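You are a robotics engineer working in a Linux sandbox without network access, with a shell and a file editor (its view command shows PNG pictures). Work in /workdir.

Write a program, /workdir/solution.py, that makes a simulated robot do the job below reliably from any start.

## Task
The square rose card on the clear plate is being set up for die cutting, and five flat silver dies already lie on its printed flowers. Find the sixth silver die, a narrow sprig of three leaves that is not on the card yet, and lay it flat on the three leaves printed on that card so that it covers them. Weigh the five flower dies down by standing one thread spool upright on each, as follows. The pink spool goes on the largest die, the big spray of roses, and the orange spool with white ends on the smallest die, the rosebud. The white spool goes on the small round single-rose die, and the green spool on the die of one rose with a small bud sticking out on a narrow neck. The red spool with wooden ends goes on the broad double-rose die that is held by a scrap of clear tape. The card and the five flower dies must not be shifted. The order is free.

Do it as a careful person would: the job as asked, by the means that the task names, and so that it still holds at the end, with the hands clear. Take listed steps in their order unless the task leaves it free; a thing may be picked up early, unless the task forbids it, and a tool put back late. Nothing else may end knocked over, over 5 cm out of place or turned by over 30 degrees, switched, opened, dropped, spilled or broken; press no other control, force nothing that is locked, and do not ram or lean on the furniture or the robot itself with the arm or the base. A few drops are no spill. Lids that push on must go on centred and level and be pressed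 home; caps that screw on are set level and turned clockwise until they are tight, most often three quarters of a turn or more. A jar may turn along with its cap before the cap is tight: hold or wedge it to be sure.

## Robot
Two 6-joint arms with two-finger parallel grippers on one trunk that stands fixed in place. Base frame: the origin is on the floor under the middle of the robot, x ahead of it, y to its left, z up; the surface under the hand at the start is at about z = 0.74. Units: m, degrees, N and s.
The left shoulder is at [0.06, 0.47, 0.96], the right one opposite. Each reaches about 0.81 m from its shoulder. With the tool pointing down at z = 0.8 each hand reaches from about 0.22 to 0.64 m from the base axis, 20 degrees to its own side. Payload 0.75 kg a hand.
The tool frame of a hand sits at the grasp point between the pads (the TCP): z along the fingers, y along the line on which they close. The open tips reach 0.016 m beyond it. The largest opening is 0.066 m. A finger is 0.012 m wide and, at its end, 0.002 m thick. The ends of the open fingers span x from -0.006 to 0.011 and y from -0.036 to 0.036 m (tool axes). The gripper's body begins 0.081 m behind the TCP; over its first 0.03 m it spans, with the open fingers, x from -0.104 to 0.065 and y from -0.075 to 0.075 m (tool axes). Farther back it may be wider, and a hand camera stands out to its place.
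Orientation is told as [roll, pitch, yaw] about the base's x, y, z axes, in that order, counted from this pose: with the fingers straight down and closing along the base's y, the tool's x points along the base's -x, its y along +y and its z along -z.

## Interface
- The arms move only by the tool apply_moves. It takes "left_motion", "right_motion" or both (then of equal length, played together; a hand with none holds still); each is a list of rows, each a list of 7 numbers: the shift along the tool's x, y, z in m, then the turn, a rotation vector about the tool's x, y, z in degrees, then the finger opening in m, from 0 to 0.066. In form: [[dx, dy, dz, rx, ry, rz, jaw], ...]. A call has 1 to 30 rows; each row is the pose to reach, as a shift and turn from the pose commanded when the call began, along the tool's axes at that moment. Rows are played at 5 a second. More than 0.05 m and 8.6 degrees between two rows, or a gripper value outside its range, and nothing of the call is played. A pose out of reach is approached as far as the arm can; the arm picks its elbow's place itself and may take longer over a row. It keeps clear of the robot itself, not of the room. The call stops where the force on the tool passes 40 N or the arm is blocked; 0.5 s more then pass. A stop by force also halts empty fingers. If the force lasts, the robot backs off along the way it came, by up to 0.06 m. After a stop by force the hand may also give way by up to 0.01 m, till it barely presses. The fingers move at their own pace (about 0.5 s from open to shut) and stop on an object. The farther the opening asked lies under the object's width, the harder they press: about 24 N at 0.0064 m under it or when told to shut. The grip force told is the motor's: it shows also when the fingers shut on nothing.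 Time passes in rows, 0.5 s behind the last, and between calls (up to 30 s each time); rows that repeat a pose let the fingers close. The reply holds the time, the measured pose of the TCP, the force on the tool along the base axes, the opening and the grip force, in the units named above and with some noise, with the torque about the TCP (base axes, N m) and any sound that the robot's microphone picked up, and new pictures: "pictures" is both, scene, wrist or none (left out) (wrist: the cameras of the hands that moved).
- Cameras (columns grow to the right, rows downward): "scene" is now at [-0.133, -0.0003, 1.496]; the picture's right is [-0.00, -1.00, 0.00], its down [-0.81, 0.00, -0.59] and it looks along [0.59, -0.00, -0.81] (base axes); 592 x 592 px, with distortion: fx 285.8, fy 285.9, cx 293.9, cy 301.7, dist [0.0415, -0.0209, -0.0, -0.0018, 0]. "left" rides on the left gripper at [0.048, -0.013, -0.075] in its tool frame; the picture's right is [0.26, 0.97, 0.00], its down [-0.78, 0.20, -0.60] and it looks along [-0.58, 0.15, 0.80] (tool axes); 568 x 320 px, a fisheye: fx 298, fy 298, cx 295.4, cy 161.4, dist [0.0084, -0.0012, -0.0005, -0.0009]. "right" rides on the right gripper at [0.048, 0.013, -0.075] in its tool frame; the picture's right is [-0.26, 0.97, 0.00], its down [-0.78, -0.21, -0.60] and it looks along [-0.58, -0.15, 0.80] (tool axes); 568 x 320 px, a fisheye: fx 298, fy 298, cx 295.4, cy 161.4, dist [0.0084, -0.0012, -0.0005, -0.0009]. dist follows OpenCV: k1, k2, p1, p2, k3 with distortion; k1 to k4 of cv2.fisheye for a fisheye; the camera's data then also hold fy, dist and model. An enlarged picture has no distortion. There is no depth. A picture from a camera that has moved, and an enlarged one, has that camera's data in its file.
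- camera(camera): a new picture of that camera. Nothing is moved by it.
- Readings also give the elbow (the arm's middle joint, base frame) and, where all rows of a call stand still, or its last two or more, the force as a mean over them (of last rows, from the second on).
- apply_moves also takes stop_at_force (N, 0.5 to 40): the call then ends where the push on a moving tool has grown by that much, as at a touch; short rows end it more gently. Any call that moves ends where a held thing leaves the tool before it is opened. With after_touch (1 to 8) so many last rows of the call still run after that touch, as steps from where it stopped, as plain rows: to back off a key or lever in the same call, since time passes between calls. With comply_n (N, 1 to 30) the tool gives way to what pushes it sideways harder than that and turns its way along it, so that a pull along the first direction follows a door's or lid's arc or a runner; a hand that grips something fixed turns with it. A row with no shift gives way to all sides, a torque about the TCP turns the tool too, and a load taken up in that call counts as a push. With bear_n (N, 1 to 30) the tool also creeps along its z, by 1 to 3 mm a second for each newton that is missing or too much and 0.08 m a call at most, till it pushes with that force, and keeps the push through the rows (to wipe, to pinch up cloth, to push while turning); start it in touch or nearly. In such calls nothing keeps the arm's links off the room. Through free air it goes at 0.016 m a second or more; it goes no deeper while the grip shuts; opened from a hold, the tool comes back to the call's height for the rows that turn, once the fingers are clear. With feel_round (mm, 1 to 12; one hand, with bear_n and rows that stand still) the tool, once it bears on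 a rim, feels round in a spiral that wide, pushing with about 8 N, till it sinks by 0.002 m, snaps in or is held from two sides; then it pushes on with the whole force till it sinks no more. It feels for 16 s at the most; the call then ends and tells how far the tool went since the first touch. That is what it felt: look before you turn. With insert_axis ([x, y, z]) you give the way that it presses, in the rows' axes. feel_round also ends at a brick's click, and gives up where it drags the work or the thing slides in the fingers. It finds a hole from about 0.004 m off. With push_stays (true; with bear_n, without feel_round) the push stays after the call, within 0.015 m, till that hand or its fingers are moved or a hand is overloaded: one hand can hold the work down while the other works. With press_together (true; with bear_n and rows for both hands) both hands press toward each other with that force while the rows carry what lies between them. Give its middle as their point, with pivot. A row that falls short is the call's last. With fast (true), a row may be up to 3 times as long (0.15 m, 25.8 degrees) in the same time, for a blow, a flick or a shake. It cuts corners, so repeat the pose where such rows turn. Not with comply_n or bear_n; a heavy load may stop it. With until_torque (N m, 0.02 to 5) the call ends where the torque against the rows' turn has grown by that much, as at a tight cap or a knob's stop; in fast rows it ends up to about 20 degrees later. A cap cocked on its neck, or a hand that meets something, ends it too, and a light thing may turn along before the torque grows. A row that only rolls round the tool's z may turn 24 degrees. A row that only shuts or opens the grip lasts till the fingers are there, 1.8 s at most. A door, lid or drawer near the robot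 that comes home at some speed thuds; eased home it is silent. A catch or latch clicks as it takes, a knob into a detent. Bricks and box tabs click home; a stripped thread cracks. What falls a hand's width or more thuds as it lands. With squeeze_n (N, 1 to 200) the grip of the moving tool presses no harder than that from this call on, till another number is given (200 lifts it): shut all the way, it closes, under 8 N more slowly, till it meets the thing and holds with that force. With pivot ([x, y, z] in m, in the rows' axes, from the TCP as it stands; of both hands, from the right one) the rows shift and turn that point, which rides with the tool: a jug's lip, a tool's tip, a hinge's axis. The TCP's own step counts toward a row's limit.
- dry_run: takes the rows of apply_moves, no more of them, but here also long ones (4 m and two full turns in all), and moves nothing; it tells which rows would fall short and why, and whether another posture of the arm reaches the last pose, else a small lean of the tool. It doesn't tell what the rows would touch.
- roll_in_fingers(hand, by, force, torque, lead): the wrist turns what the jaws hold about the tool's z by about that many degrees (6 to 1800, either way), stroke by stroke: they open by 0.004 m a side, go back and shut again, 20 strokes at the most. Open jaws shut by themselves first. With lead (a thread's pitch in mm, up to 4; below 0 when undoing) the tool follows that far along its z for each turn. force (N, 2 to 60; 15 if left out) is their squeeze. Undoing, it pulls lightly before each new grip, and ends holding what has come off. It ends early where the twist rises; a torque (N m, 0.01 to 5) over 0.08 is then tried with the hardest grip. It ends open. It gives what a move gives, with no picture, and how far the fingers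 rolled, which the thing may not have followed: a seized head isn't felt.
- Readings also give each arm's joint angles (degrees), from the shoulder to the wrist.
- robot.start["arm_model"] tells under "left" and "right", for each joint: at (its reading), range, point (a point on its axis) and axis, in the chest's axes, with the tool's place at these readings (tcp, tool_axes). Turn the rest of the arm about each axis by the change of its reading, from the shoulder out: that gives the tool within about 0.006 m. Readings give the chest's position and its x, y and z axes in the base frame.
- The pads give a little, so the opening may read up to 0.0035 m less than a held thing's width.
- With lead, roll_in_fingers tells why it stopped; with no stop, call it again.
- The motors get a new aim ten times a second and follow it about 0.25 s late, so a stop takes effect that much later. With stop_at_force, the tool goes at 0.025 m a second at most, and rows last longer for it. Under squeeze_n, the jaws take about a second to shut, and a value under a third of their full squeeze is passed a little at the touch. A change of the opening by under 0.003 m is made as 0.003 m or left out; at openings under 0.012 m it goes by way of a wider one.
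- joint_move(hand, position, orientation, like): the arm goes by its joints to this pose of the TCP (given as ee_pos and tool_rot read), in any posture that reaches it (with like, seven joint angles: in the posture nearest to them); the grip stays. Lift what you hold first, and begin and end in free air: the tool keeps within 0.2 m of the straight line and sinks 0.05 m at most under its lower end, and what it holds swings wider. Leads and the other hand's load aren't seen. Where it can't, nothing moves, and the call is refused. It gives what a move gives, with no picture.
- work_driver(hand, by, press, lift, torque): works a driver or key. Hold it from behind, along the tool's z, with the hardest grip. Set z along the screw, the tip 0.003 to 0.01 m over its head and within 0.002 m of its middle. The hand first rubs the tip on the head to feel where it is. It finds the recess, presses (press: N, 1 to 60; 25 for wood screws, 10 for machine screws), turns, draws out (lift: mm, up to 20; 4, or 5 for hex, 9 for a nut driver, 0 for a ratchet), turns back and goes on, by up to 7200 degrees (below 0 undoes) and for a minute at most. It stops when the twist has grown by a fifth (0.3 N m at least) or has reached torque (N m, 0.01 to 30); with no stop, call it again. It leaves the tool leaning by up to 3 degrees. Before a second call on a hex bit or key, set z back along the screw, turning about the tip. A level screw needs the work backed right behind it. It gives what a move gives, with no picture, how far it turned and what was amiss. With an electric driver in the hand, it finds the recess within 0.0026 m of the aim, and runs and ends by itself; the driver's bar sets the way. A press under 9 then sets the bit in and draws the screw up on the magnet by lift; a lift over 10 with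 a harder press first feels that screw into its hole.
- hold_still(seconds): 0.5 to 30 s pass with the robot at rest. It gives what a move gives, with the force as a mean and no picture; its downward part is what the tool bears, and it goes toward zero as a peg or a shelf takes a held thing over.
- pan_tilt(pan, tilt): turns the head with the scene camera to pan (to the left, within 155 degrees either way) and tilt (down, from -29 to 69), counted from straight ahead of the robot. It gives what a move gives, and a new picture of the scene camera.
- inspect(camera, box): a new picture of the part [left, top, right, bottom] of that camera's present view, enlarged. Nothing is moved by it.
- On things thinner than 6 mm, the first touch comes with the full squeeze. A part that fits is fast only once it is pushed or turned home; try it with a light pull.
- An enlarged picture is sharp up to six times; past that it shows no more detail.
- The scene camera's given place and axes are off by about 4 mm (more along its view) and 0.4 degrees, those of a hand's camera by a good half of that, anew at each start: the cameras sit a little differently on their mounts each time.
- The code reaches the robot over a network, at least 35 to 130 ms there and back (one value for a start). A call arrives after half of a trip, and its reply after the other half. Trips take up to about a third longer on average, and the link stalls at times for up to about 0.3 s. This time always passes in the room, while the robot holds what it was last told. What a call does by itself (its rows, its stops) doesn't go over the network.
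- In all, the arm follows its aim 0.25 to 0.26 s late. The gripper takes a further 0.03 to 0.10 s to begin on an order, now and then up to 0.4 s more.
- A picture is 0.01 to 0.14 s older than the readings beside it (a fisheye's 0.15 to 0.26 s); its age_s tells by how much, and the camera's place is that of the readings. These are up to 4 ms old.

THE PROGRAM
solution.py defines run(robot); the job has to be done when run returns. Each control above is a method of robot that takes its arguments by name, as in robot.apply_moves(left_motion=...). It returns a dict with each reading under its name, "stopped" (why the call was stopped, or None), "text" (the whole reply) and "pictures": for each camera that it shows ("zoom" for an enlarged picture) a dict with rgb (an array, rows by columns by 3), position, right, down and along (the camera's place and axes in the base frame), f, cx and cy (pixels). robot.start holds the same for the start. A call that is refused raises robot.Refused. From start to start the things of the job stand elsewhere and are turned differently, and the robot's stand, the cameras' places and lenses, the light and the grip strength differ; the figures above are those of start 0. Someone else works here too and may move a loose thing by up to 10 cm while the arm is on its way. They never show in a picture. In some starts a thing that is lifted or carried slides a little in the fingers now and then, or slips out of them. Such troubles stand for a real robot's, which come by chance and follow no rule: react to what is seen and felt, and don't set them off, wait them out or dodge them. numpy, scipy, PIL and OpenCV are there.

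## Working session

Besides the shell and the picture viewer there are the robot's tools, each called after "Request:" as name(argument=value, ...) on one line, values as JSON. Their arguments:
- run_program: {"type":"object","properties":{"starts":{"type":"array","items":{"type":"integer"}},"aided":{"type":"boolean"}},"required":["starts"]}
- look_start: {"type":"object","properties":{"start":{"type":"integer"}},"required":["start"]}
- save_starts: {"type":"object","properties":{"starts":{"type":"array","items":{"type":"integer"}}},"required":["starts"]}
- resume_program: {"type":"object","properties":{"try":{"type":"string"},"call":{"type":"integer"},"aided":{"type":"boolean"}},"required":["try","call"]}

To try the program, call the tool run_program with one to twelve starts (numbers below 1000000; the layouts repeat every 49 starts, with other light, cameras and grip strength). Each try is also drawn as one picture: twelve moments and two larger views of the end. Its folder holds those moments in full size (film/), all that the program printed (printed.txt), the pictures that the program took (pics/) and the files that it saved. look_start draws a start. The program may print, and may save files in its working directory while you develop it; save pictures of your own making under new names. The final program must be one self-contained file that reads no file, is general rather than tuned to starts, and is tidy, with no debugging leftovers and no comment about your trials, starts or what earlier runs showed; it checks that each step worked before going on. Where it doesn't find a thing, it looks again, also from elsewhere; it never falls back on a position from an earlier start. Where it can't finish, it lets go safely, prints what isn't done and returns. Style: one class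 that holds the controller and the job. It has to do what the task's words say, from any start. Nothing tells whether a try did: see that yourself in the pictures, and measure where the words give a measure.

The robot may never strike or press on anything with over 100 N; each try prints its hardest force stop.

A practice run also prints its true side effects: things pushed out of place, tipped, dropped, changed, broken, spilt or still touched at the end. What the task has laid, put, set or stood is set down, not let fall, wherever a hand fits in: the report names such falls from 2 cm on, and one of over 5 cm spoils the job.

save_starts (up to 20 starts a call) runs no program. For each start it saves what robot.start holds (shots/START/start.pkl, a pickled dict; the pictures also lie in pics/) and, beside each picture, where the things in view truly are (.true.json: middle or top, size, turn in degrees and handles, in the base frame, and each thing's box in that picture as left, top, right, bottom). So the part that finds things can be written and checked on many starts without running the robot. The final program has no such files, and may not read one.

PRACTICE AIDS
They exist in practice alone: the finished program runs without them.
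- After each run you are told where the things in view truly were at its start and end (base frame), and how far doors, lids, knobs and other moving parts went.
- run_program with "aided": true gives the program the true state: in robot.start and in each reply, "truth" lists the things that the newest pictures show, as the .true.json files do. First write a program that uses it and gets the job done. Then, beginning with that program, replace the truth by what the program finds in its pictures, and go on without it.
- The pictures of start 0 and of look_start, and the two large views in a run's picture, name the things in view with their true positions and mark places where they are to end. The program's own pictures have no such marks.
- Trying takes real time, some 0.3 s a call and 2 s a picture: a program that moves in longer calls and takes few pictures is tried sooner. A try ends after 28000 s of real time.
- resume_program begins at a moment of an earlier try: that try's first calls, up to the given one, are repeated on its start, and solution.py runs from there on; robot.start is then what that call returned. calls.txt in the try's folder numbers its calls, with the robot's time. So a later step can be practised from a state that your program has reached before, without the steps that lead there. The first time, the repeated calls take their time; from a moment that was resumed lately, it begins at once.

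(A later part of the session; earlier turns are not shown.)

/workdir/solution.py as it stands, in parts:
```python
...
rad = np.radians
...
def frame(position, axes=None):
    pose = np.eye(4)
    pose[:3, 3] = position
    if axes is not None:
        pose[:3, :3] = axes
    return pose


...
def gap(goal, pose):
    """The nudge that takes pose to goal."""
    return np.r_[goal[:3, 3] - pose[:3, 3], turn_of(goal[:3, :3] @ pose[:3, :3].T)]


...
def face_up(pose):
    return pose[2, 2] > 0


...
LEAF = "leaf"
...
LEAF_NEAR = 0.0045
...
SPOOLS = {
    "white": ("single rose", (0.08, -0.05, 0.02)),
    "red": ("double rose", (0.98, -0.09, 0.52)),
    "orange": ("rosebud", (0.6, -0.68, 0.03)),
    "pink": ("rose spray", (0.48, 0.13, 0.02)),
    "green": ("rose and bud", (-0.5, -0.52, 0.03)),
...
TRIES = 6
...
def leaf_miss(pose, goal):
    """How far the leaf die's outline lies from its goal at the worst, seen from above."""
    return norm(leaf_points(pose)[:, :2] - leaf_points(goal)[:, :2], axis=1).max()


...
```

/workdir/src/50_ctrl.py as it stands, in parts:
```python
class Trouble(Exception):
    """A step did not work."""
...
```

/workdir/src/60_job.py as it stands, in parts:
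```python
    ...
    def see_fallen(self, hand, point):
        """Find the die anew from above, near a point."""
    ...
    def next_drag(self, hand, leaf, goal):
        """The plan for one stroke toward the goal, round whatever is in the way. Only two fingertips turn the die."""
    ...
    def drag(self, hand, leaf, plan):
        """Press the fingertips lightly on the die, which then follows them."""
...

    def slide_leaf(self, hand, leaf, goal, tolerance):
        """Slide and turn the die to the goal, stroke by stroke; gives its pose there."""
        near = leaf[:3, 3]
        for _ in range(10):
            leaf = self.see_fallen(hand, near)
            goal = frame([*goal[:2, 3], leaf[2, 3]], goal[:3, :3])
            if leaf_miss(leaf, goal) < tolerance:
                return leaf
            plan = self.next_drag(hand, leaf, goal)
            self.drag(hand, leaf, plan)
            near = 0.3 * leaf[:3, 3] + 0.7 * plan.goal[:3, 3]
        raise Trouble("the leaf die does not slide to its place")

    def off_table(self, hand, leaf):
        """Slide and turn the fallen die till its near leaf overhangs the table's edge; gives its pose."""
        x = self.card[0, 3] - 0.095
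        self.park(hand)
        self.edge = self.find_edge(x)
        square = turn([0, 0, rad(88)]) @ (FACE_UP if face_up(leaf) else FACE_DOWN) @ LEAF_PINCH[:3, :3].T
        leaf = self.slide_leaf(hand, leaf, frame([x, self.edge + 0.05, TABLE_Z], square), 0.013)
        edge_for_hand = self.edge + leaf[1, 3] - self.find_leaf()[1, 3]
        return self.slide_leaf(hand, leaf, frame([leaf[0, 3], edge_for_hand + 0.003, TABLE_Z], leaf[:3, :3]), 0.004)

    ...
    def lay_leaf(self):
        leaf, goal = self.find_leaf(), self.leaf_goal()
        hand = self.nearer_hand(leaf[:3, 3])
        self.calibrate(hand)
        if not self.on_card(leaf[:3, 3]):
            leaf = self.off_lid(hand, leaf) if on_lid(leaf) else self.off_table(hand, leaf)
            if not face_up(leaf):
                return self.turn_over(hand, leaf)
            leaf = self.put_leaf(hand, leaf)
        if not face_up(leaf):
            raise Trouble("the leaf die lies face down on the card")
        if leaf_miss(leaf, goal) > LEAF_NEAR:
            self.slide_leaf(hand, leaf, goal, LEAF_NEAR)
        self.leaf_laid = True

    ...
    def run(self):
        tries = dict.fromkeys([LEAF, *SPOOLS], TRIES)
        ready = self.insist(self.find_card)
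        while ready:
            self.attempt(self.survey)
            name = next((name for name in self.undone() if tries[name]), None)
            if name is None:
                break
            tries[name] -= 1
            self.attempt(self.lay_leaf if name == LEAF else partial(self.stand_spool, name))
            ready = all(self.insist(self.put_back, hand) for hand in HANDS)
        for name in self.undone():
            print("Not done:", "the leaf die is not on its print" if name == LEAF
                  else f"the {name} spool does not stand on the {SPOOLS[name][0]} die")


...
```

```bash
cd /workdir && cat src/30_vision.py src/40_room.py
```

```text
# ---------------------------------------------------------------- pictures and outline models
# A model maps the thing's pose in the camera to edge points, their tangents and their kinds.

EDGE, TO_PINK, TO_LIGHT, COLOUR = range(4)
PINKNESS = np.float32([0.5, -1, 0.5])


def camera_pose(picture):
    return frame(picture["position"], np.array([picture["right"], picture["down"], picture["along"]]).T)


def pixels(picture, points):
    """Where points given in the camera's frame show in the picture."""
    x, y, z = np.moveaxis(points, -1, 0)
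    k = picture.get("dist")
    if picture.get("model") == "fisheye":
        radius = np.maximum(np.hypot(x, y), 1e-9)
        angle = np.arctan2(radius, z)
        scale = angle * np.polyval([*k[::-1], 1], angle ** 2) / radius
        x, y = x * scale, y * scale
    else:
        x, y = x / np.maximum(z, 1e-3), y / np.maximum(z, 1e-3)
        if k is not None:
            r2 = x * x + y * y
            scale = 1 + r2 * (k[0] + r2 * (k[1] + r2 * k[4]))
            x, y = (x * scale + 2 * k[2] * x * y + k[3] * (r2 + 2 * x * x),
                    y * scale + 2 * k[3] * x * y + k[2] * (r2 + 2 * y * y))
    return np.stack([picture["cx"] + picture["f"] * x, picture["cy"] + picture.get("fy", picture["f"]) * y], -1)


def sample(image, where):
    return cv2.remap(image, np.ascontiguousarray(where, np.float32), None, cv2.INTER_LINEAR)


def make_view(picture, camera):
    """A picture with its camera's pose and the channels in which edges are sought."""
    rgb = cv2.GaussianBlur(picture["rgb"].astype(np.float32), (0, 0), 0.8)
    log = np.log(rgb + 0.08 * np.percentile(rgb.max(2), 85) + 1)
    return SimpleNamespace(picture=picture, camera=camera, rgb=rgb, log=log, light=log.mean(2),
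                           pink=log @ PINKNESS,
                           free=np.ones(rgb.shape[:2], np.uint8), fields={})


def hide(view, points, margin=3):
    """Leave out of the view whatever the hull of these world points covers."""
    local = apply(inv(view.camera), points)
    if local[:, 2].min() > 0.005:
        hull = cv2.convexHull(np.int32(np.clip(pixels(view.picture, local), -9999, 9999)))
        cv2.fillConvexPoly(view.free, hull, 0)
        cv2.polylines(view.free, [hull], True, 0, 2 * margin + 1)
        view.fields.clear()


def gradients(image):
    return (np.atleast_3d(cv2.Sobel(image, cv2.CV_32F, *d, scale=1 / 8)) for d in ((1, 0), (0, 1)))


def edge_lines(image, floor):
    """Each pixel's edge direction with its angle doubled, fading below the contrast `floor`."""
    gx, gy = gradients(image)
    return np.dstack([(gx * gx - gy * gy).mean(2), 2 * (gx * gy).mean(2)]) / (
        (gx * gx + gy * gy).mean(2, keepdims=True) + floor ** 2)


def doubled(normals):
    return np.stack([normals[..., 0] ** 2 - normals[..., 1] ** 2, 2 * normals[..., 0] * normals[..., 1]], -1)


def edge_field(view, kind, blur):
    """Edge directions (doubled where the side does not matter), spread over `blur` pixels."""
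    if (kind, blur) not in view.fields:
        if blur:
            field = cv2.GaussianBlur(edge_field(view, kind, 0), (0, 0), blur) * np.hypot(blur, 1.2) / 1.2
        elif kind in (EDGE, COLOUR):
            field = edge_lines(view.light if kind == EDGE else view.log, 0.02) * view.free[..., None]
        else:
            field = np.dstack([*gradients(cv2.GaussianBlur(view.pink, (0, 0), 0.8) if kind == TO_PINK else view.light)])
            size = norm(field, axis=2, keepdims=True)
            field = field * view.free[..., None] * size / (size ** 2 + 0.04 ** 2)
        view.fields[kind, blur] = field.astype(np.float32)
    return view.fields[kind, blur]


def project_edges(view, pose, points, tangents):
    """Pixels, unit normals and pixels per metre of edge points of a thing at `pose` in the camera."""
    local = apply(pose, points)
    where = pixels(view.picture, local)
    along = (pixels(view.picture, local + 1e-4 * tangents @ pose[:3, :3].T) - where) / 1e-4
    scale = np.maximum(norm(along, axis=-1), 1e-6)
    return where, np.stack([along[..., 1], -along[..., 0]], -1) / scale[..., None], scale


def pixel_jacobian(view, pose, points, where):
    return np.stack([(pixels(view.picture, apply(pose @ twist(step), points)) - where) / 1e-4
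                     for step in 1e-4 * np.eye(6)], -1)


def edge_score(view, where, normals, kinds, blur):
    """Mean agreement with the picture's edges of each row of placed edge points."""
    total = 0
    for kind in set(kinds):
        chosen = kinds == kind
        wanted = doubled(normals[chosen]) if kind in (EDGE, COLOUR) else normals[chosen]
        total = total + (sample(edge_field(view, kind, blur), where[:, chosen]) * wanted).sum((1, 2))
    return total / len(kinds)


def is_free(view, where, border=4):
    height, width = view.free.shape
    inside = np.all((where > border) & (where < [width - 1 - border, height - 1 - border]), -1)
    column, row = np.clip(np.round(where), 0, [width - 1, height - 1]).astype(int).T
    return inside & (view.free[row, column] > 0)


def search(view, pose, model, cov, count=300, tries=900):
    """The twist within `cov` that best lays the model on the edges, by sampling from coarse to fine."""
    random = np.random.default_rng(0)
    points, tangents, kinds = model(pose)
    where, _, scale = project_edges(view, pose, points, tangents)
    weight = np.minimum(scale, 2 * np.median(scale)) * np.where(is_free(view, where, -10), 1, 0.02)
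    chosen = np.searchsorted(np.cumsum(weight) / weight.sum(), (np.arange(count) + 0.5) / count)
    points, tangents, kinds = points[chosen], tangents[chosen], kinds[chosen]
    mean, scatter, precision = np.zeros(6), cov, inv(cov)
    for blur in (8, 6, 4, 3, 2, 1.3):
        anchor = mean
        where, normals, _ = project_edges(view, pose @ twist(anchor), points, tangents)
        slope = pixel_jacobian(view, pose @ twist(anchor), points, where).reshape(-1, 6)
        for _ in range(2):
            guesses = random.standard_normal((tries, 6)) @ np.linalg.cholesky(scatter).T + mean
            guesses[0] = mean
            placed = where + ((guesses - anchor) @ slope.T).reshape(tries, -1, 2)
            score = 400 * edge_score(view, placed, normals, kinds, blur) - (guesses @ precision * guesses).sum(1)
            best = guesses[np.argsort(-score)[:tries // 25]]
            mean, scatter = best[:tries // 80].mean(0), 1.6 * np.cov(best.T) + 0.06 * scatter
    return mean


def nearest_edges(view, where, normals, kinds, reach):
    """Offset along each normal to the strongest edge within reach, and that edge's strength."""
    steps = np.arange(-reach - 3, reach + 3.01, 0.5)
    line = where[:, None] + steps[None, :, None] * normals[:, None]
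    side = np.c_[-normals[:, 1], normals[:, 0]][:, None]
    colour = sum(sample(view.log, line + k * side) for k in (-1, 0, 1)) / 3
    light, rise = colour.mean(2), (colour[:, 8:-4] - colour[:, 4:-8]) / 2
    groove = np.maximum(light[:, 9:-3] + light[:, 3:-9] - 2 * light[:, 6:-6], 0) * 0.58
    strength = np.choose(kinds[:, None], [np.hypot(rise.mean(2), groove), rise @ PINKNESS, rise.mean(2),
                                          norm(rise, axis=2) / np.sqrt(3)])
    peak = np.clip(strength.argmax(1), 1, strength.shape[1] - 2)
    before, at, after = (strength[np.arange(len(peak)), peak + k] for k in (-1, 0, 1))
    offset = steps[6:-6][peak] + 0.25 * np.clip((before - after) / np.minimum(before + after - 2 * at, -1e-9), -1, 1)
    return offset, np.where((at >= before) & (at >= after) & (at > 0.008), at, 0)


def fit(view, guess, model, cov):
    """Fit a model whose world pose is about `guess`, within the covariance `cov` of its own twist.

    Gives the pose, the twist to it, the picture's information on that twist, and the share and
    number of visible edge points that lie on an edge.
    """
    start, precision = inv(view.camera) @ guess, inv(cov)
    shift = search(view, start, model, cov)
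    for reach in (4, 3, 2, 2):
        pose = start @ twist(shift)
        points, tangents, kinds = model(pose)
        where, normals, scale = project_edges(view, pose, points, tangents)
        seen = is_free(view, where)
        if seen.sum() < 10:
            return SimpleNamespace(pose=guess, twist=np.zeros(6), info=np.zeros((6, 6)), share=0.0, count=0)
        points, kinds, where, normals, scale = (a[seen] for a in (points, kinds, where, normals, scale))
        offset, strength = nearest_edges(view, where, normals, kinds, reach)
        slope = np.einsum("ni,nij->nj", normals, pixel_jacobian(view, pose, points, where))
        trust = strength ** 2 / (strength ** 2 + 0.02 ** 2) * np.minimum(1, scale / np.median(scale))
        trust *= min(1, 60 / max(trust.sum(), 1)) / 0.5 ** 2
        step = np.zeros(6)
        for _ in range(6):
            miss = offset - slope @ step
            weight = trust / (1 + (miss / (0.35 * reach)) ** 2) ** 2
            info = slope.T @ (slope * weight[:, None])
            step = np.linalg.solve(info + precision, slope.T @ (weight * offset) - precision @ shift)
        shift = twist_of(twist(shift) @ twist(step))
    good = (strength > 0) & (np.abs(miss) < 1)
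    return SimpleNamespace(pose=guess @ twist(shift), twist=shift, info=info, share=good.mean(), count=good.sum())


def from_above(view, centre, xs, ys):
    """A level grid round `centre`, the colours that the view shows there, and where these can be used."""
    grid = np.dstack([*np.meshgrid(xs, ys), np.zeros((len(ys), len(xs)))]) + centre
    local = apply(inv(view.camera), grid)
    where = pixels(view.picture, local)
    usable = cv2.erode(np.uint8(sample(view.free, where) * (local[..., 2] > 0.02)), np.ones((5, 5)))
    return grid, sample(view.log, where), usable


def match(view, centre, reach, model, attitudes=(FACE_UP,), step=0.001, count=1, apart=0.016):
    """The best places for a model's flat outline on the level plane through `centre`, as (score, pose)."""
    points, tangents, _ = model(frame([0, 0, 1], FINGERS_DOWN))
    radius = int(norm(points[:, :2], axis=1).max() / step) + 2
    ticks = np.arange(-(reach // step) - radius, reach // step + radius + 1) * step
    grid, colours, usable = from_above(view, centre, ticks, ticks)
    lines = edge_lines(cv2.GaussianBlur(colours, (0, 0), 0.7), 0.025) * usable[..., None]
    lines = cv2.GaussianBlur(np.float32(lines), (0, 0), 0.9)
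    scores = []
    for axes in attitudes:
        column, row = np.round(points @ axes.T / step + radius).astype(int).T[:2]
        kernel = np.zeros((2 * radius + 1, 2 * radius + 1, 2), np.float32)
        directions = doubled(tangents @ axes.T)
        # Without its mean direction, a long outline is not drawn to straight edges.
        np.add.at(kernel, (row, column), (directions.mean(0) - directions) / len(points))
        scores.append(cv2.matchTemplate(lines, kernel, cv2.TM_CCORR))
    best, found = np.max(scores, 0), []
    for _ in range(count):
        row, column = np.unravel_index(best.argmax(), best.shape)
        axes = attitudes[np.argmax([score[row, column] for score in scores])]
        found.append((best[row, column], frame(grid[row + radius, column + radius], axes)))
        cv2.circle(best, (int(column), int(row)), round(apart / step), -1, -1)
    return found


def plate_model(parts, spacing):
    """Flat shapes given as (polygon, kind, thickness). An edge that faces the camera shows its wall."""
    rows = []
    for polygon, kind, thickness in parts:
        for a, b in zip(polygon, np.roll(polygon, -1, 0)):
            count = max(1, round(norm(b - a) / spacing))
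            rows += [[*(a + (b - a) * (k + 0.5) / count), thickness, *((a - b) / norm(b - a)), 0, kind]
                     for k in range(count)]
    points, tangents, kinds = np.split(np.array(rows), [3, 6], 1)

    def model(pose):
        facing = np.cross(tangents, inv(pose)[:3, 3] - points)[:, 2] > 0
        return points * np.where(facing[:, None], [1, 1, 0.5], 1), tangents, kinds.ravel().astype(int)
    return model


def circle(radius, count=48):
    angle = (np.arange(count) + 0.5) * 2 * np.pi / count
    return radius * np.c_[np.cos(angle), np.sin(angle)]


def spool_model(pose):
    """The rims and flanks of a spool, whose origin is the middle of its foot, that the camera can see."""
    eye = inv(pose)[:3, 3]
    ring, side, parts = circle(1), eye[:2] / norm(eye[:2]), []
    for index, (radius, height) in enumerate(SPOOL_RIMS):
        near = (ring, ring[::2], ring[ring @ eye[:2] > radius])[min(index, 2)]
        parts.append(np.c_[radius * near, np.full(len(near), height), near[:, 1], -near[:, 0], 0 * near[:, 0]])
    toward = min(THREAD_RADIUS / norm(eye[:2]), 1)
    for sign in (-1, 1):
        flank = THREAD_RADIUS * (toward * side + sign * np.sqrt(1 - toward ** 2) * side[::-1] * [-1, 1])
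        parts.append([[*flank, height, 0, 0, 1] for height in np.linspace(0.009, 0.035, 16)])
    points, tangents = np.hsplit(np.vstack(parts), 2)
    shown = spool_shows(eye, points)
    return points[shown], tangents[shown], np.full(shown.sum(), COLOUR)


def spool_shows(eye, points):
    """Whether points on a spool are clear of its top flange as seen from `eye`."""
    under = SPOOL_RIMS[2][1]
    crossing = points + (eye - points) * ((under - points[:, 2]) / (eye[2] - points[:, 2]))[:, None]
    return (points[:, 2] >= under) | (norm(crossing[:, :2], axis=1) > SPOOL_RADIUS + 0.0005)


def spool_tints(view, pose):
    """Log ratios red/green and blue/green of a spool's thread (nan if hidden) and red/blue of its top."""
    eye, ring = (inv(pose) @ view.camera)[:3, 3], circle(1)
    facing = THREAD_RADIUS * ring[ring @ eye[:2] > 0.6 * norm(eye[:2])]
    thread = np.array([[*point, height] for point in facing for height in np.linspace(0.011, 0.033, 8)])
    colours = []
    for points in (thread[spool_shows(eye, thread)], np.c_[0.009 * ring, np.full(len(ring), SPOOL_HEIGHT)]):
        where = pixels(view.picture, apply(inv(view.camera) @ pose, points))
        where = where[is_free(view, where)]
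        colours.append(np.log(np.median(sample(view.rgb, where[None])[0], 0) + 8) if len(where) > 11 else np.full(3, np.nan))
    (red, green, blue), top = colours
    return np.array([red - green, blue - green, top[0] - top[2]])


def finger_corners(opening, side):
    return (FINGER + [0, opening / 2, 0]) * [1, side, 1]


def finger_model(opening):
    points, tangents = [], []
    for side in (-1, 1):
        corners = finger_corners(opening, side)
        for a, b, count, end in zip(corners, corners[1:], (14, 8, 20), (0.06, 0.15, 0.06)):
            points.append(np.linspace(a + end * (b - a), b - end * (b - a), count))
            tangents.append(np.tile(side * (a - b) / norm(b - a), (count, 1)))
    points, tangents = np.vstack(points), np.vstack(tangents)
    return lambda pose: (points, tangents, np.full(len(points), TO_LIGHT))


CARD_BORDER = CARD_HALF * np.array([[1, 1], [-1, 1], [-1, -1], [1, -1]])
CARD_PARTS = [(CARD_BORDER, TO_PINK, 0)] + [(die, EDGE, DIE_THICK) for die in FLOWER_DIES.values()]
CARD_MODEL = plate_model(CARD_PARTS + [(leaf, EDGE, 0) for leaf in PRINTED_LEAVES], 0.0015)
LEAF_BACK_MODEL = plate_model([(LEAF_DIE, EDGE, DIE_THICK)], 0.0007)
LID_MODEL = plate_model([(circle(LID_RADIUS, 120), COLOUR, 0)], 0.002)
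SPOOL_TOP_MODEL = plate_model([(circle(radius), COLOUR, 0) for radius, _ in SPOOL_RIMS[:2]], 0.002)


def leaf_model(pose):
    """The leaf die's outline or, on its underside, the cutting ridge that runs just inside it."""
    points, tangents, kinds = LEAF_BACK_MODEL(pose)
    if inv(pose)[2, 3] < 0:
        points = points * [1, 1, 0] + RIDGE_INSET * np.cross(tangents, [0, 0, 1])
    return points, tangents, kinds


# ---------------------------------------------------------------- room for the hand

def hand_points(opening):
    """Points on the fingers, the gripper's body and the camera, in the tool frame."""
    points = [[x, y, -0.081] for x in np.linspace(-0.104, 0.065, 6) for y in np.linspace(-0.075, 0.075, 7)]
    points += [[0.06, y, -0.068] for y in (-0.03, -0.01, 0.01, 0.03)]
    for back in (0, 0.012, 0.024, 0.04, 0.058, 0.078):
        for x in np.linspace(-0.001 - 0.36 * back, 0.009 + 0.17 * back, 3):
            for y in (0, min(0.002 + 0.53 * back, 0.042)):
                points += [[x, side * (opening / 2 + y), 0.017 - back] for side in (-1, 1)]
    return np.array(points)


def spool_points(pose):
    return apply(pose, [[*point, height] for point in circle(SPOOL_RADIUS, 12) for height in (0, SPOOL_HEIGHT)])


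def leaf_points(pose=np.eye(4)):
    return apply(pose, np.c_[LEAF_DIE, np.zeros(len(LEAF_DIE))])


def clearance(poses, points, obstacles):
    """How near the tool's points come to the robot's platform and to posts given as (x, y, radius, top)."""
    placed = np.vstack([apply(pose, points) for pose in poses])
    least = np.maximum(placed[:, 0] - PLATFORM_X, placed[:, 2] - PLATFORM_Z).min()
    for x, y, radius, top in obstacles:
        least = min(least, np.maximum(np.hypot(placed[:, 0] - x, placed[:, 1] - y) - radius, placed[:, 2] - top).min())
    return least


def along(way, spacing):
    """Poses at about this spacing on the straight lines through the poses of a way."""
    poses = [way[0]]
    for start, goal in zip(way, way[1:]):
        step = gap(goal, start)
        count = int(max(norm(step[:3]), 0.1 * norm(step[3:])) / spacing) + 1
        poses += [nudged(start, step * (k + 1) / count) for k in range(count)]
    return poses


def free_ways(start, goal, points, obstacles, rises=()):
    """Ways to the goal on which the points keep clear: straight, then round, then over the obstacles."""
    wanted = min(0.012, clearance([start, goal], points, obstacles) - 0.001)
    step, ticks, ways = gap(goal, start), np.arange(-0.18, 0.181, 0.02), [([goal], 0)]
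    for via in np.dstack(np.meshgrid(ticks, ticks)).reshape(-1, 2) + (start[:2, 3] + goal[:2, 3]) / 2:
        before, after = norm(via - start[:2, 3]), norm(via - goal[:2, 3])
        axes = nudged(start, step * before / (before + after))[:3, :3]
        ways.append(([frame([*via, max(start[2, 3], goal[2, 3])], axes), goal], before + after))
    ways += [([raised(start, rise), raised(goal, rise), goal], 1 + rise) for rise in rises]
    for way, _ in sorted(ways, key=lambda entry: entry[1]):
        if clearance(along([start, *way], 0.01), points, obstacles) >= wanted:
            yield way


def backed(pose, distance):
    return pose @ frame([0, 0, -distance])


def overhead(pose):
    """The pose drawn back along the fingers till it is above everything on the table."""
    return backed(pose, max(CLEAR_Z - pose[2, 3], 0) / max(-pose[2, 2], 0.6))


def spool_hold(lean):
    """An upright spool's pose in the frame of a tool that leans so. Its x is the tool's heading."""
    return inv(hand_pose(SPOOL_MIDDLE, 0, lean, SPOOL_HOLD))


def leaf_in(view, middle, reach, heights, share):
    """The leaf die's pose, with either face up, if the view shows that share of its outline on one of these levels."""
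    guesses = [guess for height in heights for face in (FACE_UP, FACE_DOWN)
               for _, guess in match(view, [*middle[:2], height], reach, leaf_model, turns(5, face), 0.0012, 6, 0.006)]
    cov = spread(0.001, [0.005, 0.005, 0.03])
    found = max((fit(view, guess, leaf_model, cov) for guess in guesses), key=lambda found: found.count)
    return level(found.pose) if found.share > share and found.count > 110 else None


def on_lid(leaf):
    return leaf[2, 3] > LID_Z - 0.02


def leaf_miss(pose, goal):
    """How far the leaf die's outline lies from its goal at the worst, seen from above."""
    return norm(leaf_points(pose)[:, :2] - leaf_points(goal)[:, :2], axis=1).max()
```

```bash
cd /workdir && cat src/50_ctrl.py src/55_look.py; cat build.sh
```

```text
class Trouble(Exception):
    """A step did not work."""


class DieSetter:
    """The arms' controller and the job."""

    def __init__(self, robot):
        self.robot = robot
        self.readings = robot.start
        self.arms = {hand: self.make_arm(hand) for hand in HANDS}
        self.scene = robot.start["pictures"]["scene"]
        self.scene_fix = np.eye(4)
        self.card = self.jar = None
        self.edge = -np.inf
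        self.spools = {}
        self.leaf_laid = False

    # ------------------------------------------------------------ arm model

    def make_arm(self, hand):
        start = self.robot.start
        model = start["arm_model"][hand]
        chest = frame(start["chest position"], np.array(start["chest axes"]).T)
        axes = np.array(model["axis"])[JOINTS] @ chest[:3, :3].T
        tool = chest @ frame(model["tcp"], Rotation.from_matrix(np.array(model["tool_axes"]).T).as_matrix())
        points = apply(chest, np.array(model["point"])[JOINTS])
        # How the tool lies off its reading: joint zeros, wrist sag, tool twist, base twist, a local rest.
        deviations = np.r_[0.012, 0.003, 0.01, 0.03, 0.028, 0.02, 0.033, [0.0025] * 3, [0.003] * 3,
                           0.008, 0.008, 0.003, [0.01] * 3, [0.0014] * 3, [0.003] * 3]
        return SimpleNamespace(
            zero=rad(model["at"])[JOINTS], limits=rad(model["range"])[JOINTS], points=points,
            axes=axes / norm(axes, axis=1, keepdims=True), tool=tool, shoulder=points[1],
            command=self.read_pose(hand), aim_known=False, opening=OPEN, calibrated=False, taken_at=None,
            mount=inv(self.read_pose(hand)) @ camera_pose(start["pictures"][hand]),
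            error=np.zeros(25), cov=np.diag(deviations ** 2), local=np.diag(deviations[19:] ** 2),
            fixed_at=rad(model["at"])[JOINTS])

    def forward(self, hand, joints):
        """The tool's pose as it would be read at these joint angles, and its Jacobian."""
        arm, pose, axes, points = self.arms[hand], np.eye(4), [], []
        for axis, point, angle in zip(arm.axes, arm.points, joints - arm.zero):
            axes.append(pose[:3, :3] @ axis)
            points.append(apply(pose, point))
            rotation = turn(axis * angle)
            pose = pose @ frame(point - rotation @ point, rotation)
        pose = pose @ arm.tool
        return pose, np.vstack([np.cross(axes, pose[:3, 3] - np.array(points)).T, np.transpose(axes)])

    def error_terms(self, hand, joints):
        """The read pose, its Jacobian, and the map from the error's parameters to the tool's true nudge."""
        pose, jacobian = self.forward(hand, joints)
        kept = np.exp(-0.5 * (norm(joints - self.arms[hand].fixed_at) / 0.3) ** 2)
        terms = np.c_[jacobian, -jacobian[:, 4] * jacobian[2, 4], np.kron(np.eye(2), pose[:3, :3]),
                      adjoint(frame([0.5, 0, TABLE_Z] - pose[:3, 3])), kept * np.eye(6)]
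        return pose, jacobian, terms

    def solve(self, hand, goal, joints, true=True):
        """Joint angles near `joints` that truly give the goal (or read as it), or come nearest to it."""
        arm, weights = self.arms[hand], np.repeat([1, WRIST_TO_TCP], 3)
        for _ in range(30):
            pose, jacobian, terms = self.error_terms(hand, joints)
            miss = gap(goal, nudged(pose, terms @ arm.error * true)) * weights
            if norm(miss) < 2e-5:
                break
            jacobian = jacobian * weights[:, None]
            step = np.linalg.solve(jacobian.T @ jacobian + 1e-5 * np.eye(6), jacobian.T @ miss)
            joints = np.clip(joints + step * min(1, 0.4 / np.abs(step).max()), *arm.limits.T)
            joints[2] = max(joints[2], rad(16))
        return joints

    def read_pose(self, hand):
        axes = Rotation.from_euler("xyz", self.readings[hand + "_tool_rot"], degrees=True).as_matrix()
        return frame(self.readings[hand + "_ee_pos"], axes @ FINGERS_DOWN)

    def joints(self, hand):
        return self.solve(hand, self.read_pose(hand), rad(self.readings[hand + "_joint angles"])[JOINTS], true=False)

    def tool(self, hand):
        """The best estimate of where the tool truly is."""
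        return nudged(self.read_pose(hand), self.error_terms(hand, self.joints(hand))[2] @ self.arms[hand].error)

    def strain(self, hand, pose):
        """How awkward a pose is for the arm: up to about 1 is easy."""
        out = pose[:3, 3] - WRIST_TO_TCP * pose[:3, 2] - self.arms[hand].shoulder
        span, azimuth = norm(out), np.arctan2(out[1], out[0])
        if not 0.2 < span < WRIST_REACH:
            return IMPOSSIBLE
        droop = np.arccos((span ** 2 + FOREARM ** 2 - UPPER_ARM ** 2) / (2 * span * FOREARM)) - np.arcsin(out[2] / span)
        along, aside, up = pose[:3, 2] @ turn([0, 0, azimuth]) @ turn([0, droop, 0])
        bend, roll, spin = np.arccos(along), np.arctan2(aside, -up), wrap(heading_of(pose) - azimuth)
        if not rad(24) < bend < rad(118) or abs(roll) > rad(75) or abs(spin) > rad(140):
            return IMPOSSIBLE
        stretch = 0.13 / (1 - (span / (UPPER_ARM + FOREARM)) ** 2)
        return (roll / 0.7) ** 2 + (spin / 1.1) ** 2 + stretch ** 2 + (rad(24) / bend) ** 4

    def nearer_hand(self, point):
        return min(HANDS, key=lambda hand: norm(point - self.arms[hand].shoulder))

    def outward(self, hand, point):
        out = np.asarray(point)[:2] - self.arms[hand].shoulder[:2]
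        return np.arctan2(out[1], out[0])

    # ------------------------------------------------------------ moving

    def friction_band(self, hand, joints):
        """How far a joint's aim must lie from it to keep it moving backward (row 0) or forward (row 1)."""
        pose = self.forward(hand, joints)[0]
        lever = norm((pose[:3, 3] - WRIST_TO_TCP * pose[:3, 2] - self.arms[hand].shoulder)[:2]) - 0.38
        return rad([[-0.14, -2.1 - 3.6 * lever, -0.85, -0.13, -0.2, -0.17],
                    [0.15, 0.02 - 2.7 * lever, 0.02, 0.13, 0.18, 0.2]])

    def play(self, hand, aims, **options):
        """Send poses as rows, in as many calls as they need."""
        arm = self.arms[hand]
        poses, last = [], arm.command
        for aim in aims:
            step = gap(aim, last)
            count = int(max(norm(step[:3]) / 0.045, norm(step[3:]) / rad(8))) + 1
            poses += [nudged(last, step * (k + 1) / count) for k in range(count)]
            last = aim
        for first in range(0, len(poses), 30):
            steps = [twist_of(inv(arm.command) @ pose) for pose in poses[first:first + 30]]
            rows = [[*map(float, step[:3]), *map(float, np.degrees(step[3:])), arm.opening] for step in steps]
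            self.readings = self.robot.apply_moves(**{hand + "_motion": rows}, **options)
            arm.command = poses[first:first + 30][-1]
            if self.readings["stopped"]:
                arm.command, arm.aim_known = self.read_pose(hand), False
                raise Trouble(f"the {hand} arm was stopped: {self.readings['stopped']}")

    def move(self, hand, *goals, speed=0.12, rest=1, **options):
        """Take the tool through true poses in straight lines, aiming past each joint's sag and friction."""
        arm = self.arms[hand]
        joints = began = self.joints(hand)
        lead = self.solve(hand, arm.command, joints, true=False) - joints
        here, path = self.tool(hand), []
        for goal in goals:
            step = gap(goal, here)
            if goal is not goals[-1] and norm(step) < 0.002:
                continue
            count = int(max(norm(step[:3]), norm(step[3:]) * 0.2) / (speed * 0.2)) + 1
            shares = np.arange(1, count + 1) / count
            if goal is goals[-1] and count > 1:
                shares = 1 - np.linspace(1, 0, count + 3)[1:] ** 1.6
            for share in shares:
                joints = self.solve(hand, nudged(here, step * share), joints)
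                path.append(joints)
            here = goal
        pose, _, terms = self.error_terms(hand, joints)
        if norm(gap(here, nudged(pose, terms @ arm.error))[:3]) > 0.003:
            raise Trouble(f"the {hand} arm cannot reach {np.round(here[:3, 3], 3)}")
        aims, last = [], began
        for joints in path:
            moving = np.abs(joints - last) > rad(0.03)
            side = (joints > last).astype(int)
            lead = np.where(moving, self.friction_band(hand, joints)[side, range(6)], lead)
            if not aims:
                aims.append(self.forward(hand, last + lead)[0])
            aims.append(self.forward(hand, joints + lead)[0])
            last = np.where(moving, joints, last)
        self.play(hand, aims + aims[-1:] * rest, **options)

    def settle(self, hand, goal, across, upright, held=(0, 0, 0), tries=4):
        """Trim the tool's point `held` onto its goal, easing each joint up to the edge of its friction."""
        arm = self.arms[hand]
        for _ in range(tries):
            joints, miss = self.joints(hand), gap(goal @ frame(held), self.tool(hand) @ frame(held))
            if norm(miss[:2]) < across and abs(miss[2]) < upright and norm(miss[3:]) < rad(1):
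                return
            pose, jacobian = self.forward(hand, joints)
            weights = np.array([1, 1, across / upright, 0.05, 0.05, 0.05])
            jacobian = weights[:, None] * (adjoint(frame(-pose[:3, :3] @ held)) @ jacobian)
            lead = self.solve(hand, arm.command, joints, true=False) - joints
            back, forth = self.friction_band(hand, joints)
            step = np.linalg.lstsq(jacobian, weights * miss, rcond=None)[0]
            for _ in range(2):
                slack = np.where(step > 0, forth - lead, lead - back).clip(0)
                cost = np.diag((0.03 + 0.08 * slack / (forth - back)) ** 2)
                step = np.linalg.solve(jacobian.T @ jacobian + cost * 0.3, jacobian.T @ (weights * miss))
            margin = rad([0.07, 0.2, 0.3, 0.1, 0.2, 0.15])
            eased = np.where(step > 0, np.maximum(lead, forth - margin), np.minimum(lead, back + margin))
            lead = np.where(np.abs(step) * norm(jacobian, axis=0) > 0.0002, eased, lead)
            self.play(hand, [self.forward(hand, joints + lead + share * step)[0] for share in (0.3, 1, 1)])

    def slope(self, hand, point, height):
        """The shift from a point to `height` up the slope on which no joint has to turn back to come down."""
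        return height * np.array([*-0.45 * turn([0, 0, self.outward(hand, point)])[:2, 0], 1])

    def ease_in(self, hand, goal, held):
        """Bring the tool's point `held` down its slope to the goal by small steps, with no trim at the end."""
        for _ in range(14):
            miss = gap(goal @ frame(held), self.tool(hand) @ frame(held))[:3]
            if miss[2] > -0.001:
                break
            self.play(hand, [frame(miss * min(0.8, 0.002 / -miss[2])) @ self.arms[hand].command] * 2)
        return norm(miss)

    def still_aim(self, hand):
        """The aim that leaves every joint in the middle of its friction, so that the tool keeps still."""
        joints = self.joints(hand)
        return self.forward(hand, joints + self.friction_band(hand, joints).mean(0))[0]

    def reset_aim(self, hand):
        """Rows count from the arm's aim, which is unknown at first and after a stop. A joint move sets it."""
        arm, aim = self.arms[hand], self.still_aim(hand)
        angles = Rotation.from_matrix(aim[:3, :3] @ FINGERS_DOWN).as_euler("xyz", degrees=True)
        self.readings = self.robot.joint_move(hand=hand, position=aim[:3, 3].tolist(), orientation=angles.tolist(),
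                                              like=self.readings[hand + "_joint angles"])
        arm.command, arm.aim_known = aim, True

    def travel(self, hand, goal):
        """Take the hand to a pose by a way that leads over everything."""
        if not self.arms[hand].aim_known:
            self.move(hand, overhead(self.tool(hand)))
            self.reset_aim(hand)
        self.move(hand, overhead(self.tool(hand)), overhead(goal), goal, speed=0.18)

    def park(self, hand):
        """Take the hand clear of the work and out of the scene camera's way."""
        pose = hand_pose([0.32, 0.78 * self.arms[hand].shoulder[1], 1.0], 0.5 * self.outward(hand, [0.32, 0]), 0)
        if norm(gap(pose, self.tool(hand))) > 0.1:
            self.travel(hand, pose)

    def grip(self, hand, opening, rows=4, **options):
        """Open or shut the fingers with the tool held still."""
        self.arms[hand].opening = float(opening)
        self.play(hand, [self.still_aim(hand)] * rows, **options)

    def opening(self, hand):
        return self.readings[hand + "_opening"]

    # ------------------------------------------------------------ seeing

    def zoom(self, camera, point, size, pose):
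        """An enlarged picture, `size` pixels wide, round a world point; `pose` is the camera's."""
        picture = self.robot.start["pictures"][camera]
        height, width = picture["rgb"].shape[:2]
        size = int(min(size, height))
        corner = np.clip(pixels(picture, apply(inv(pose), point)) - size / 2, 0, [width - size, height - size])
        left, top = map(int, corner)
        return self.robot.inspect(camera=camera, box=[left, top, left + size, top + size])["pictures"]["zoom"]

    def scene_view(self, point, width):
        """An enlarged picture of the scene camera that spans about `width` round a point."""
        camera = self.scene_fix @ camera_pose(self.scene)
        picture = self.zoom("scene", point, self.scene["f"] * width / apply(inv(camera), point)[2], camera)
        return make_view(picture, self.scene_fix @ camera_pose(picture))

    def hand_view(self, hand, point=None, size=200, fingers=False):
        """A new picture of the hand's camera, enlarged round a point if one is given."""
        tool = self.tool(hand)
        camera = tool @ self.arms[hand].mount
        whole = point is None
        view = make_view(self.robot.camera(camera=hand)["pictures"][hand] if whole
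                         else self.zoom(hand, point, size, camera), camera)
        for side in () if fingers else (-1, 1):
            outer, near, far, back = finger_corners(self.opening(hand), side)
            wedge = [near, far, near + 3 * (outer - near), far + 1.9 * (back - far), [0.0, side * 0.07, -0.04]]
            hide(view, apply(tool, wedge), 3 if whole else 6)
        return view

    def find_mount(self, hand):
        """Measure where the camera sits from how it sees its own fingers."""
        arm, total, shift = self.arms[hand], np.zeros((6, 6)), np.zeros(6)
        cov = spread(0.004, 0.004)
        for opening in (0.03, OPEN):
            self.grip(hand, opening)
            view = self.hand_view(hand, fingers=True)
            found = fit(view, self.tool(hand), finger_model(self.opening(hand)), cov)
            if found.share > 0.6:
                total += found.info + inv(cov)
                shift += (found.info + inv(cov)) @ found.twist
        if not total.any():
            raise Trouble(f"the {hand} camera does not see its fingers")
        arm.mount = inv(twist(np.linalg.solve(total, shift))) @ arm.mount

    def fix_on_card(self, hand, view, model=CARD_MODEL):
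        """Correct the arm's error model, and the view's camera pose, by the card in the view."""
        arm, joints = self.arms[hand], self.joints(hand)
        kept = np.exp(-0.5 * (norm(joints - arm.fixed_at) / 0.3) ** 2)
        fade = np.r_[np.ones(19), np.full(6, kept)]
        arm.error, arm.cov, arm.fixed_at = arm.error * fade, arm.cov * np.outer(fade, fade), joints
        arm.cov[19:, 19:] += (1 - kept ** 2) * arm.local + spread(0.0002, 0.001)
        terms = adjoint(inv(self.card) @ frame(self.tool(hand)[:3, 3])) @ self.error_terms(hand, joints)[2]
        cov = 3 * terms @ arm.cov @ terms.T
        found = fit(view, self.card, model, cov)
        if found.share < 0.5 or found.count < 80:
            return False
        arm.cov = inv(inv(arm.cov) + terms.T @ found.info @ terms)
        arm.error = arm.error - arm.cov @ terms.T @ (found.info + inv(cov)) @ found.twist
        view.camera = self.tool(hand) @ arm.mount
        return True


    def calibrate(self, hand):
        """Learn, once, where the hand's camera sits and how the arm lies off its readings."""
        arm = self.arms[hand]
        if arm.calibrated:
            return
        fixes = 0
        for aside, lean, distance in ((0, 20, 0.15), (25, 30, 0.12), (-20, 10, 0.17), (0, 35, 0.2)):
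            heading = self.outward(hand, self.card[:3, 3]) + rad(aside) * np.sign(arm.shoulder[1])
            poses = [backed(hand_pose(self.card[:3, 3], heading, rad(lean + more)), distance) for more in range(0, 30, 4)]
            self.travel(hand, next((pose for pose in poses if self.strain(hand, pose) < IMPOSSIBLE), poses[-1]))
            if not arm.calibrated:
                self.find_mount(hand)
                arm.calibrated = True
            fixes += self.fix_on_card(hand, self.card_view(hand))
            if fixes == 2:
                return
        arm.calibrated = False
        raise Trouble(f"the {hand} camera does not see the card")

    def find_card(self):
        """Find the card, and correct the scene camera so that the card lies level at its known height."""
        for hand in HANDS:
            self.park(hand)
        for y in (0, -0.3, 0.3):
            middle = np.array([0.48, y, CARD_Z])
            _, guess = match(self.scene_view(middle, 0.6), middle, 0.2, CARD_MODEL, turns(3), 0.0025)[0]
            view = self.scene_view(guess[:3, 3], 0.32)
            found = max((fit(view, guess @ flat([0, 0, 0], quarter * np.pi / 2), CARD_MODEL,
                             spread([0.004, 0.004, 0.006], [0.007, 0.007, 0.03])) for quarter in range(4)),
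                        key=lambda found: found.count)
            if found.share > 0.55:
                self.card = flat([*found.pose[:2, 3], CARD_Z], yaw_of(found.pose))
                self.scene_fix = self.card @ inv(found.pose)
                return
        raise Trouble("the card is not to be seen")

    def on_card(self, point, margin=0.01):
        return bool(np.abs(apply(inv(self.card), point)[:2]).max() < CARD_HALF + margin)

    def floor(self, point):
        """The height on which a spool would stand at this place."""
        return CARD_Z + DIE_THICK if self.on_card(point) else TABLE_Z

    def spools_in(self, view, middle, reach):
        """The foot and the tints of each upright spool that the view shows."""
        found = []
        for score, top in match(view, [*middle[:2], TABLE_Z + 0.044], reach, SPOOL_TOP_MODEL, count=7):
            if score > 0.45:
                eye, height = view.camera[:3, 3], self.floor(top[:3, 3])
                foot = eye + (top[:3, 3] - eye) * (height + 0.042 - eye[2]) / (top[2, 3] - eye[2]) - [0, 0, 0.042]
                spool = fit(view, flat(foot), spool_model, spread([0.002, 0.002, 0.0007], 0.004))
                if spool.share > 0.5:
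                    found.append((np.array([*spool.pose[:2, 3], height]), spool_tints(view, spool.pose)))
        return found

    def survey(self):
        """Find the spools and tell them apart; look farther out, then with the hands, for any that is missing."""
        found = []
        for look in self.looks(TABLE_Z):
            for foot, tints in self.spools_in(*look):
                if not np.isnan(tints).any() and all(norm(foot - other) > 0.02 for other, _ in found):
                    found.append((foot, tints))
            unlike = np.array([[norm(tints - usual) for _, tints in found] for _, usual in SPOOLS.values()])
            self.spools = {list(SPOOLS)[row]: found[column][0]
                           for row, column in zip(*linear_sum_assignment(unlike ** 2)) if unlike[row, column] < 0.5}
            if len(self.spools) == len(SPOOLS):
                break

    def looks(self, height):
        """Views of the table as (view, middle, reach), the likeliest first."""
        for hand in HANDS:
            self.park(hand)
        for x, y in ((0.42, -0.17), (0.42, 0.19), (0.7, 0), (0.42, -0.55), (0.42, 0.55)):
            middle = np.array([x, y, height])
            yield self.scene_view(middle, 0.52), middle, 0.24
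        for hand in HANDS:
            self.calibrate(hand)
            for x, y in ((0.32, 0.1), (0.45, 0.25)):
                middle = np.array([x, y * np.sign(self.arms[hand].shoulder[1]), height])
                self.travel(hand, backed(hand_pose(middle, self.outward(hand, middle), rad(15)), 0.17))
                yield self.hand_view(hand), middle, 0.15
            self.park(hand)

    def obstacles(self, but=None):
        posts = [(*foot[:2], SPOOL_RADIUS, foot[2] + SPOOL_HEIGHT) for name, foot in self.spools.items() if name != but]
        return posts if self.jar is None else posts + [(*self.jar[:2], JAR_RADIUS, LID_Z)]

    def hide_spools(self, view):
        for foot in self.spools.values():
            hide(view, spool_points(flat(foot)))

    def card_view(self, hand, load=None):
        """A whole picture of the hand's camera with the spools, and a load given by its points, left out."""
        view = self.hand_view(hand)
        self.hide_spools(view)
        if load is not None:
            hide(view, load)
        return view
#!/bin/bash
cd /workdir; cat src/*.py "$@" > solution.py; python3 -m py_compile solution.py
```

```bash
cd /workdir && cp -r src src_v6 && python3 - <<'EOF'
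import re
p='src/60_job.py'
s=open(p).read()
old=s[s.index("    def slide_leaf("):s.index("    def off_table(")]
new='''    def slide_leaf(self, hand, leaf, goal, tolerance, strokes=10):
        """Slide and turn the die to the goal, stroke by stroke; gives its pose there."""
        leaf = self.see_fallen(hand, leaf[:3, 3])
        goal = frame([*goal[:2, 3], leaf[2, 3]], goal[:3, :3])
        for _ in range(strokes):
            if leaf_miss(leaf, goal) > tolerance:
                plan = self.next_drag(hand, leaf, goal)
                self.drag(hand, leaf, plan)
                leaf = self.see_fallen(hand, 0.3 * leaf[:3, 3] + 0.7 * plan.goal[:3, 3])
        if leaf_miss(leaf, goal) > tolerance:
            raise Trouble("the leaf die does not slide to its place")
        return leaf

'''
s=s.replace(old,new)
old=s[s.index("        if not face_up(leaf):\n            raise Trouble(\"the leaf die lies face down on the card\")"):s.index("        self.leaf_laid = True")]
new='''        if leaf_miss(leaf, goal) > LEAF_NEAR or not face_up(leaf):
            self.tries[LEAF] = 0
            if norm(gap(goal, leaf)[3:]) > rad(7):
                raise Trouble("the leaf die lies askew on the card; turning it there would shift the card")
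            self.slide_leaf(hand, leaf, goal, LEAF_NEAR, strokes=2)
'''
s=s.replace(old,new)
s=s.replace("        tries = dict.fromkeys([LEAF, *SPOOLS], TRIES)\n","")
s=s.replace("if tries[name]), None)","if self.tries[name]), None)")
s=s.replace("            tries[name] -= 1\n","            self.tries[name] -= 1\n")
open(p,'w').write(s)
p='src/50_ctrl.py'
s=open(p).read()
s=s.replace("        self.leaf_laid = False\n","        self.leaf_laid = False\n        self.tries = dict.fromkeys([LEAF, *SPOOLS], TRIES)\n")
s=s.rstrip("\n")+"\n"
open(p,'w').write(s)
EOF
./build.sh; grep -n "def lay_leaf" -A 18 solution.py; awk 'length>120{print FILENAME": "FNR": "length}' solution.py; cat dev/x9.py; cat dev/dbg.py | head -80; python3 -m pyflakes solution.py 2>&1 | head; python3 -m pycodestyle --max-line-length=120 solution.py 2>&1 | head -30
```

```text
1300:    def lay_leaf(self):
1301-        leaf, goal = self.find_leaf(), self.leaf_goal()
1302-        hand = self.nearer_hand(leaf[:3, 3])
1303-        self.calibrate(hand)
1304-        if not self.on_card(leaf[:3, 3]):
1305-            leaf = self.off_lid(hand, leaf) if on_lid(leaf) else self.off_table(hand, leaf)
1306-            if not face_up(leaf):
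1307-                return self.turn_over(hand, leaf)
1308-            leaf = self.put_leaf(hand, leaf)
1309-        if leaf_miss(leaf, goal) > LEAF_NEAR or not face_up(leaf):
1310-            self.tries[LEAF] = 0
1311-            if norm(gap(goal, leaf)[3:]) > rad(7):
1312-                raise Trouble("the leaf die lies askew on the card; turning it there would shift the card")
1313-            self.slide_leaf(hand, leaf, goal, LEAF_NEAR, strokes=2)
1314-        self.leaf_laid = True
1315-
1316-    # ------------------------------------------------------------ the spools
1317-
1318-    def goal_of(self, name):
solution.py: 497: 125
solution.py: 922: 122
solution.py: 1126: 124
solution.py: 1140: 125

def _run(robot):
    J = DieSetter(robot); hand = 'right'
    d = DROP
    robot.apply_moves(right_motion=[[d[0] / 3, d[1] / 3, 0.004, 0, 0, d[2] / 3, 0], [d[0] * 2 / 3, d[1] * 2 / 3, 0.007, 0, 0, d[2] * 2 / 3, 0]] + [[d[0], d[1], 0.01, 0, 0, d[2], 0]] * 3 + [[d[0], d[1], 0.01, 0, 0, d[2], 0.03]] * 3)
    J.readings = robot.apply_moves(right_motion=[[0, 0, -0.03, 0, 0, 0, 0.03]] * 3); J.arms[hand].command = J.read_pose(hand)
    J.grip(hand, OPEN, squeeze_n=200)
    J.find_card(); J.survey()
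    for _ in range(2):
        J.attempt(J.lay_leaf)
        for hand in HANDS: J.insist(J.put_back, hand)
        if J.leaf_laid: break
    log('laid', J.leaf_laid); J.park('right'); J.survey()
DROP = (0.003, -0.006, 20)


import pickle, time, functools
np.set_printoptions(precision=1, suppress=True, linewidth=170)
_fit, _run = fit, run
SHOTS, LOG, JOB = [], [], []
def log(*a):
    LOG.append(' '.join(str(x) for x in a))
def fit(view, guess, model, cov):
    r = _fit(view, guess, model, cov)
    name = {id(CARD_MODEL): 'card', id(leaf_model): 'leaf', id(LID_MODEL): 'lid', id(spool_model): 'spool'}.get(id(model), 'other')
    O = inv(view.camera) @ r.pose
    SHOTS.append(dict(name=name, pic=view.picture, camera=view.camera.copy(), guess=guess, cov=cov, pose=r.pose, free=view.free, uv=pixels(view.picture, apply(O, model(O)[0])), share=r.share, scene=view.camera[2, 3] > 1.3))
    if not (name == 'spool' and view.camera[2, 3] > 1.3) and r.share > 0.4 or view.camera[2, 3] < 1.3:
        log('   #%d %s %.2f n%d d' % (len(SHOTS) - 1, name, r.share, r.count), r.twist[:3] * 1000, np.degrees(r.twist[3:]), 'at', r.pose[:3, 3] * 1000, 'yaw %.1f tilt %.1f' % (np.degrees(yaw_of(r.pose)), np.degrees(np.arccos(min(r.pose[2, 2], 1)))))
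    return r
def true_of(reply, name):
    return [t for t in reply.get('truth', []) if t['name'].startswith(name)]
TRUTH = {}
def truth_news(reply):
    for t in reply.get('truth') or []:
        if 'centre' in t and any(k in t['name'] for k in ('die', 'spool', 'card', 'bead jar lid')):
            v = (*t['centre'], t.get('yaw'), t.get('tilt')); old = TRUTH.setdefault(t['name'], [])
            if v not in old:
                if len(old) >= (5 if 'spool' in t['name'] else 1): log('      TRUE', t['name'], v)
                old.append(v)
class Spy:
    def __init__(s, r):
        s.r = r; s.start = dict(r.start); s.n = 0; s.Refused = r.Refused
        if r.start['t'] > 0:
            s.start['pictures'] = {c: r.camera(camera=c)['pictures'][c] for c in ('scene', 'left', 'right')}
    def __getattr__(s, k):
        def call(**kw):
            s.n += 1; r = getattr(s.r, k)(**kw); truth_news(r)
            if r.get('stopped'): log('   STOPPED', s.n, r['stopped'])
            for line in str(r.get('text', '')).splitlines():
                if 'sound' in line or 'heard' in line: log('   SOUND', s.n, line)
            return r
        return call
def traced(name):
    f = getattr(DieSetter, name)
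    @functools.wraps(f)
    def g(self, *a, **k):
        r = f(self, *a, **k); tag = '%s c%d t%.0f' % (name, self.robot.n, self.readings['t'])
        if name in ('move', 'settle'):
            G = a[-1] if name == 'move' else a[1]; T = self.tool(a[0]); log(' ', tag, a[0][0], 'to', G[:3, 3] * 1000, 'miss', gap(G, T)[:3] * 1000, 'h%.0f l%.0f' % (np.degrees(heading_of(G)), np.degrees(np.arccos(-G[2, 2]))))
        elif name == 'ease_in': log(' ', tag, 'miss', gap(a[1] @ frame(a[2]), self.tool(a[0]) @ frame(a[2]))[:3] * 1000, 'elbow %.0f' % np.degrees(self.joints(a[0])[2]))
        elif name in ('grip', 'release'): log(' ', tag, a, self.opening(a[0]))
        elif name == 'survey': log(tag, ' '.join('%s(%.0f,%.0f)' % (k[0], *v[:2] * 1000) for k, v in self.spools.items()))
        elif name == 'route': log(tag, a[0], r.hand, 'cost %.1f' % r.cost, np.degrees([np.arccos(-r.held[2, 2]), r.heading]), r.goal * 1000)
        elif name == 'see_held': log(' ', tag, r[:3, 3] * 1000, r[:3, 2] * 57.3, self.readings[a[0] + '_opening'])
        elif name == 'drag': log(tag, 'tip', apply(self.tool(a[0]), FINGERTIP) * 1000, 'from', apply(a[2][0], FINGERTIP) * 1000, 'to', apply(a[2][-1], FINGERTIP) * 1000, 'F', self.readings[a[0] + '_wrist_force'])
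        elif name == 'find_edge': log(tag, a, r)
        elif name == 'see_fallen': log(tag, r[:3, 3] * 1000, 'yaw %.0f' % np.degrees(yaw_of(r)), face_up(r))
        elif name == 'see_overhang': log(' ', tag, r[1] * 1000)
        return r
    setattr(DieSetter, name, g)
for _n in ('ease_in', 'release', 'move', 'settle', 'grip', 'survey', 'route', 'see_held', 'see_overhang', 'find_edge', 'see_fallen'): traced(_n)
_print = print
def print(*a):
    _print(*a); log('PRINT', *a)
def dump():
    pickle.dump(SHOTS, open('shots.pkl', 'wb')); open('log.txt', 'w').write('\n'.join(LOG) + '\n')
def run(robot):
    try: _run(Spy(robot))
    finally: dump()
python3.13: No module named pyflakes
python3.13: No module named pycodestyle
```

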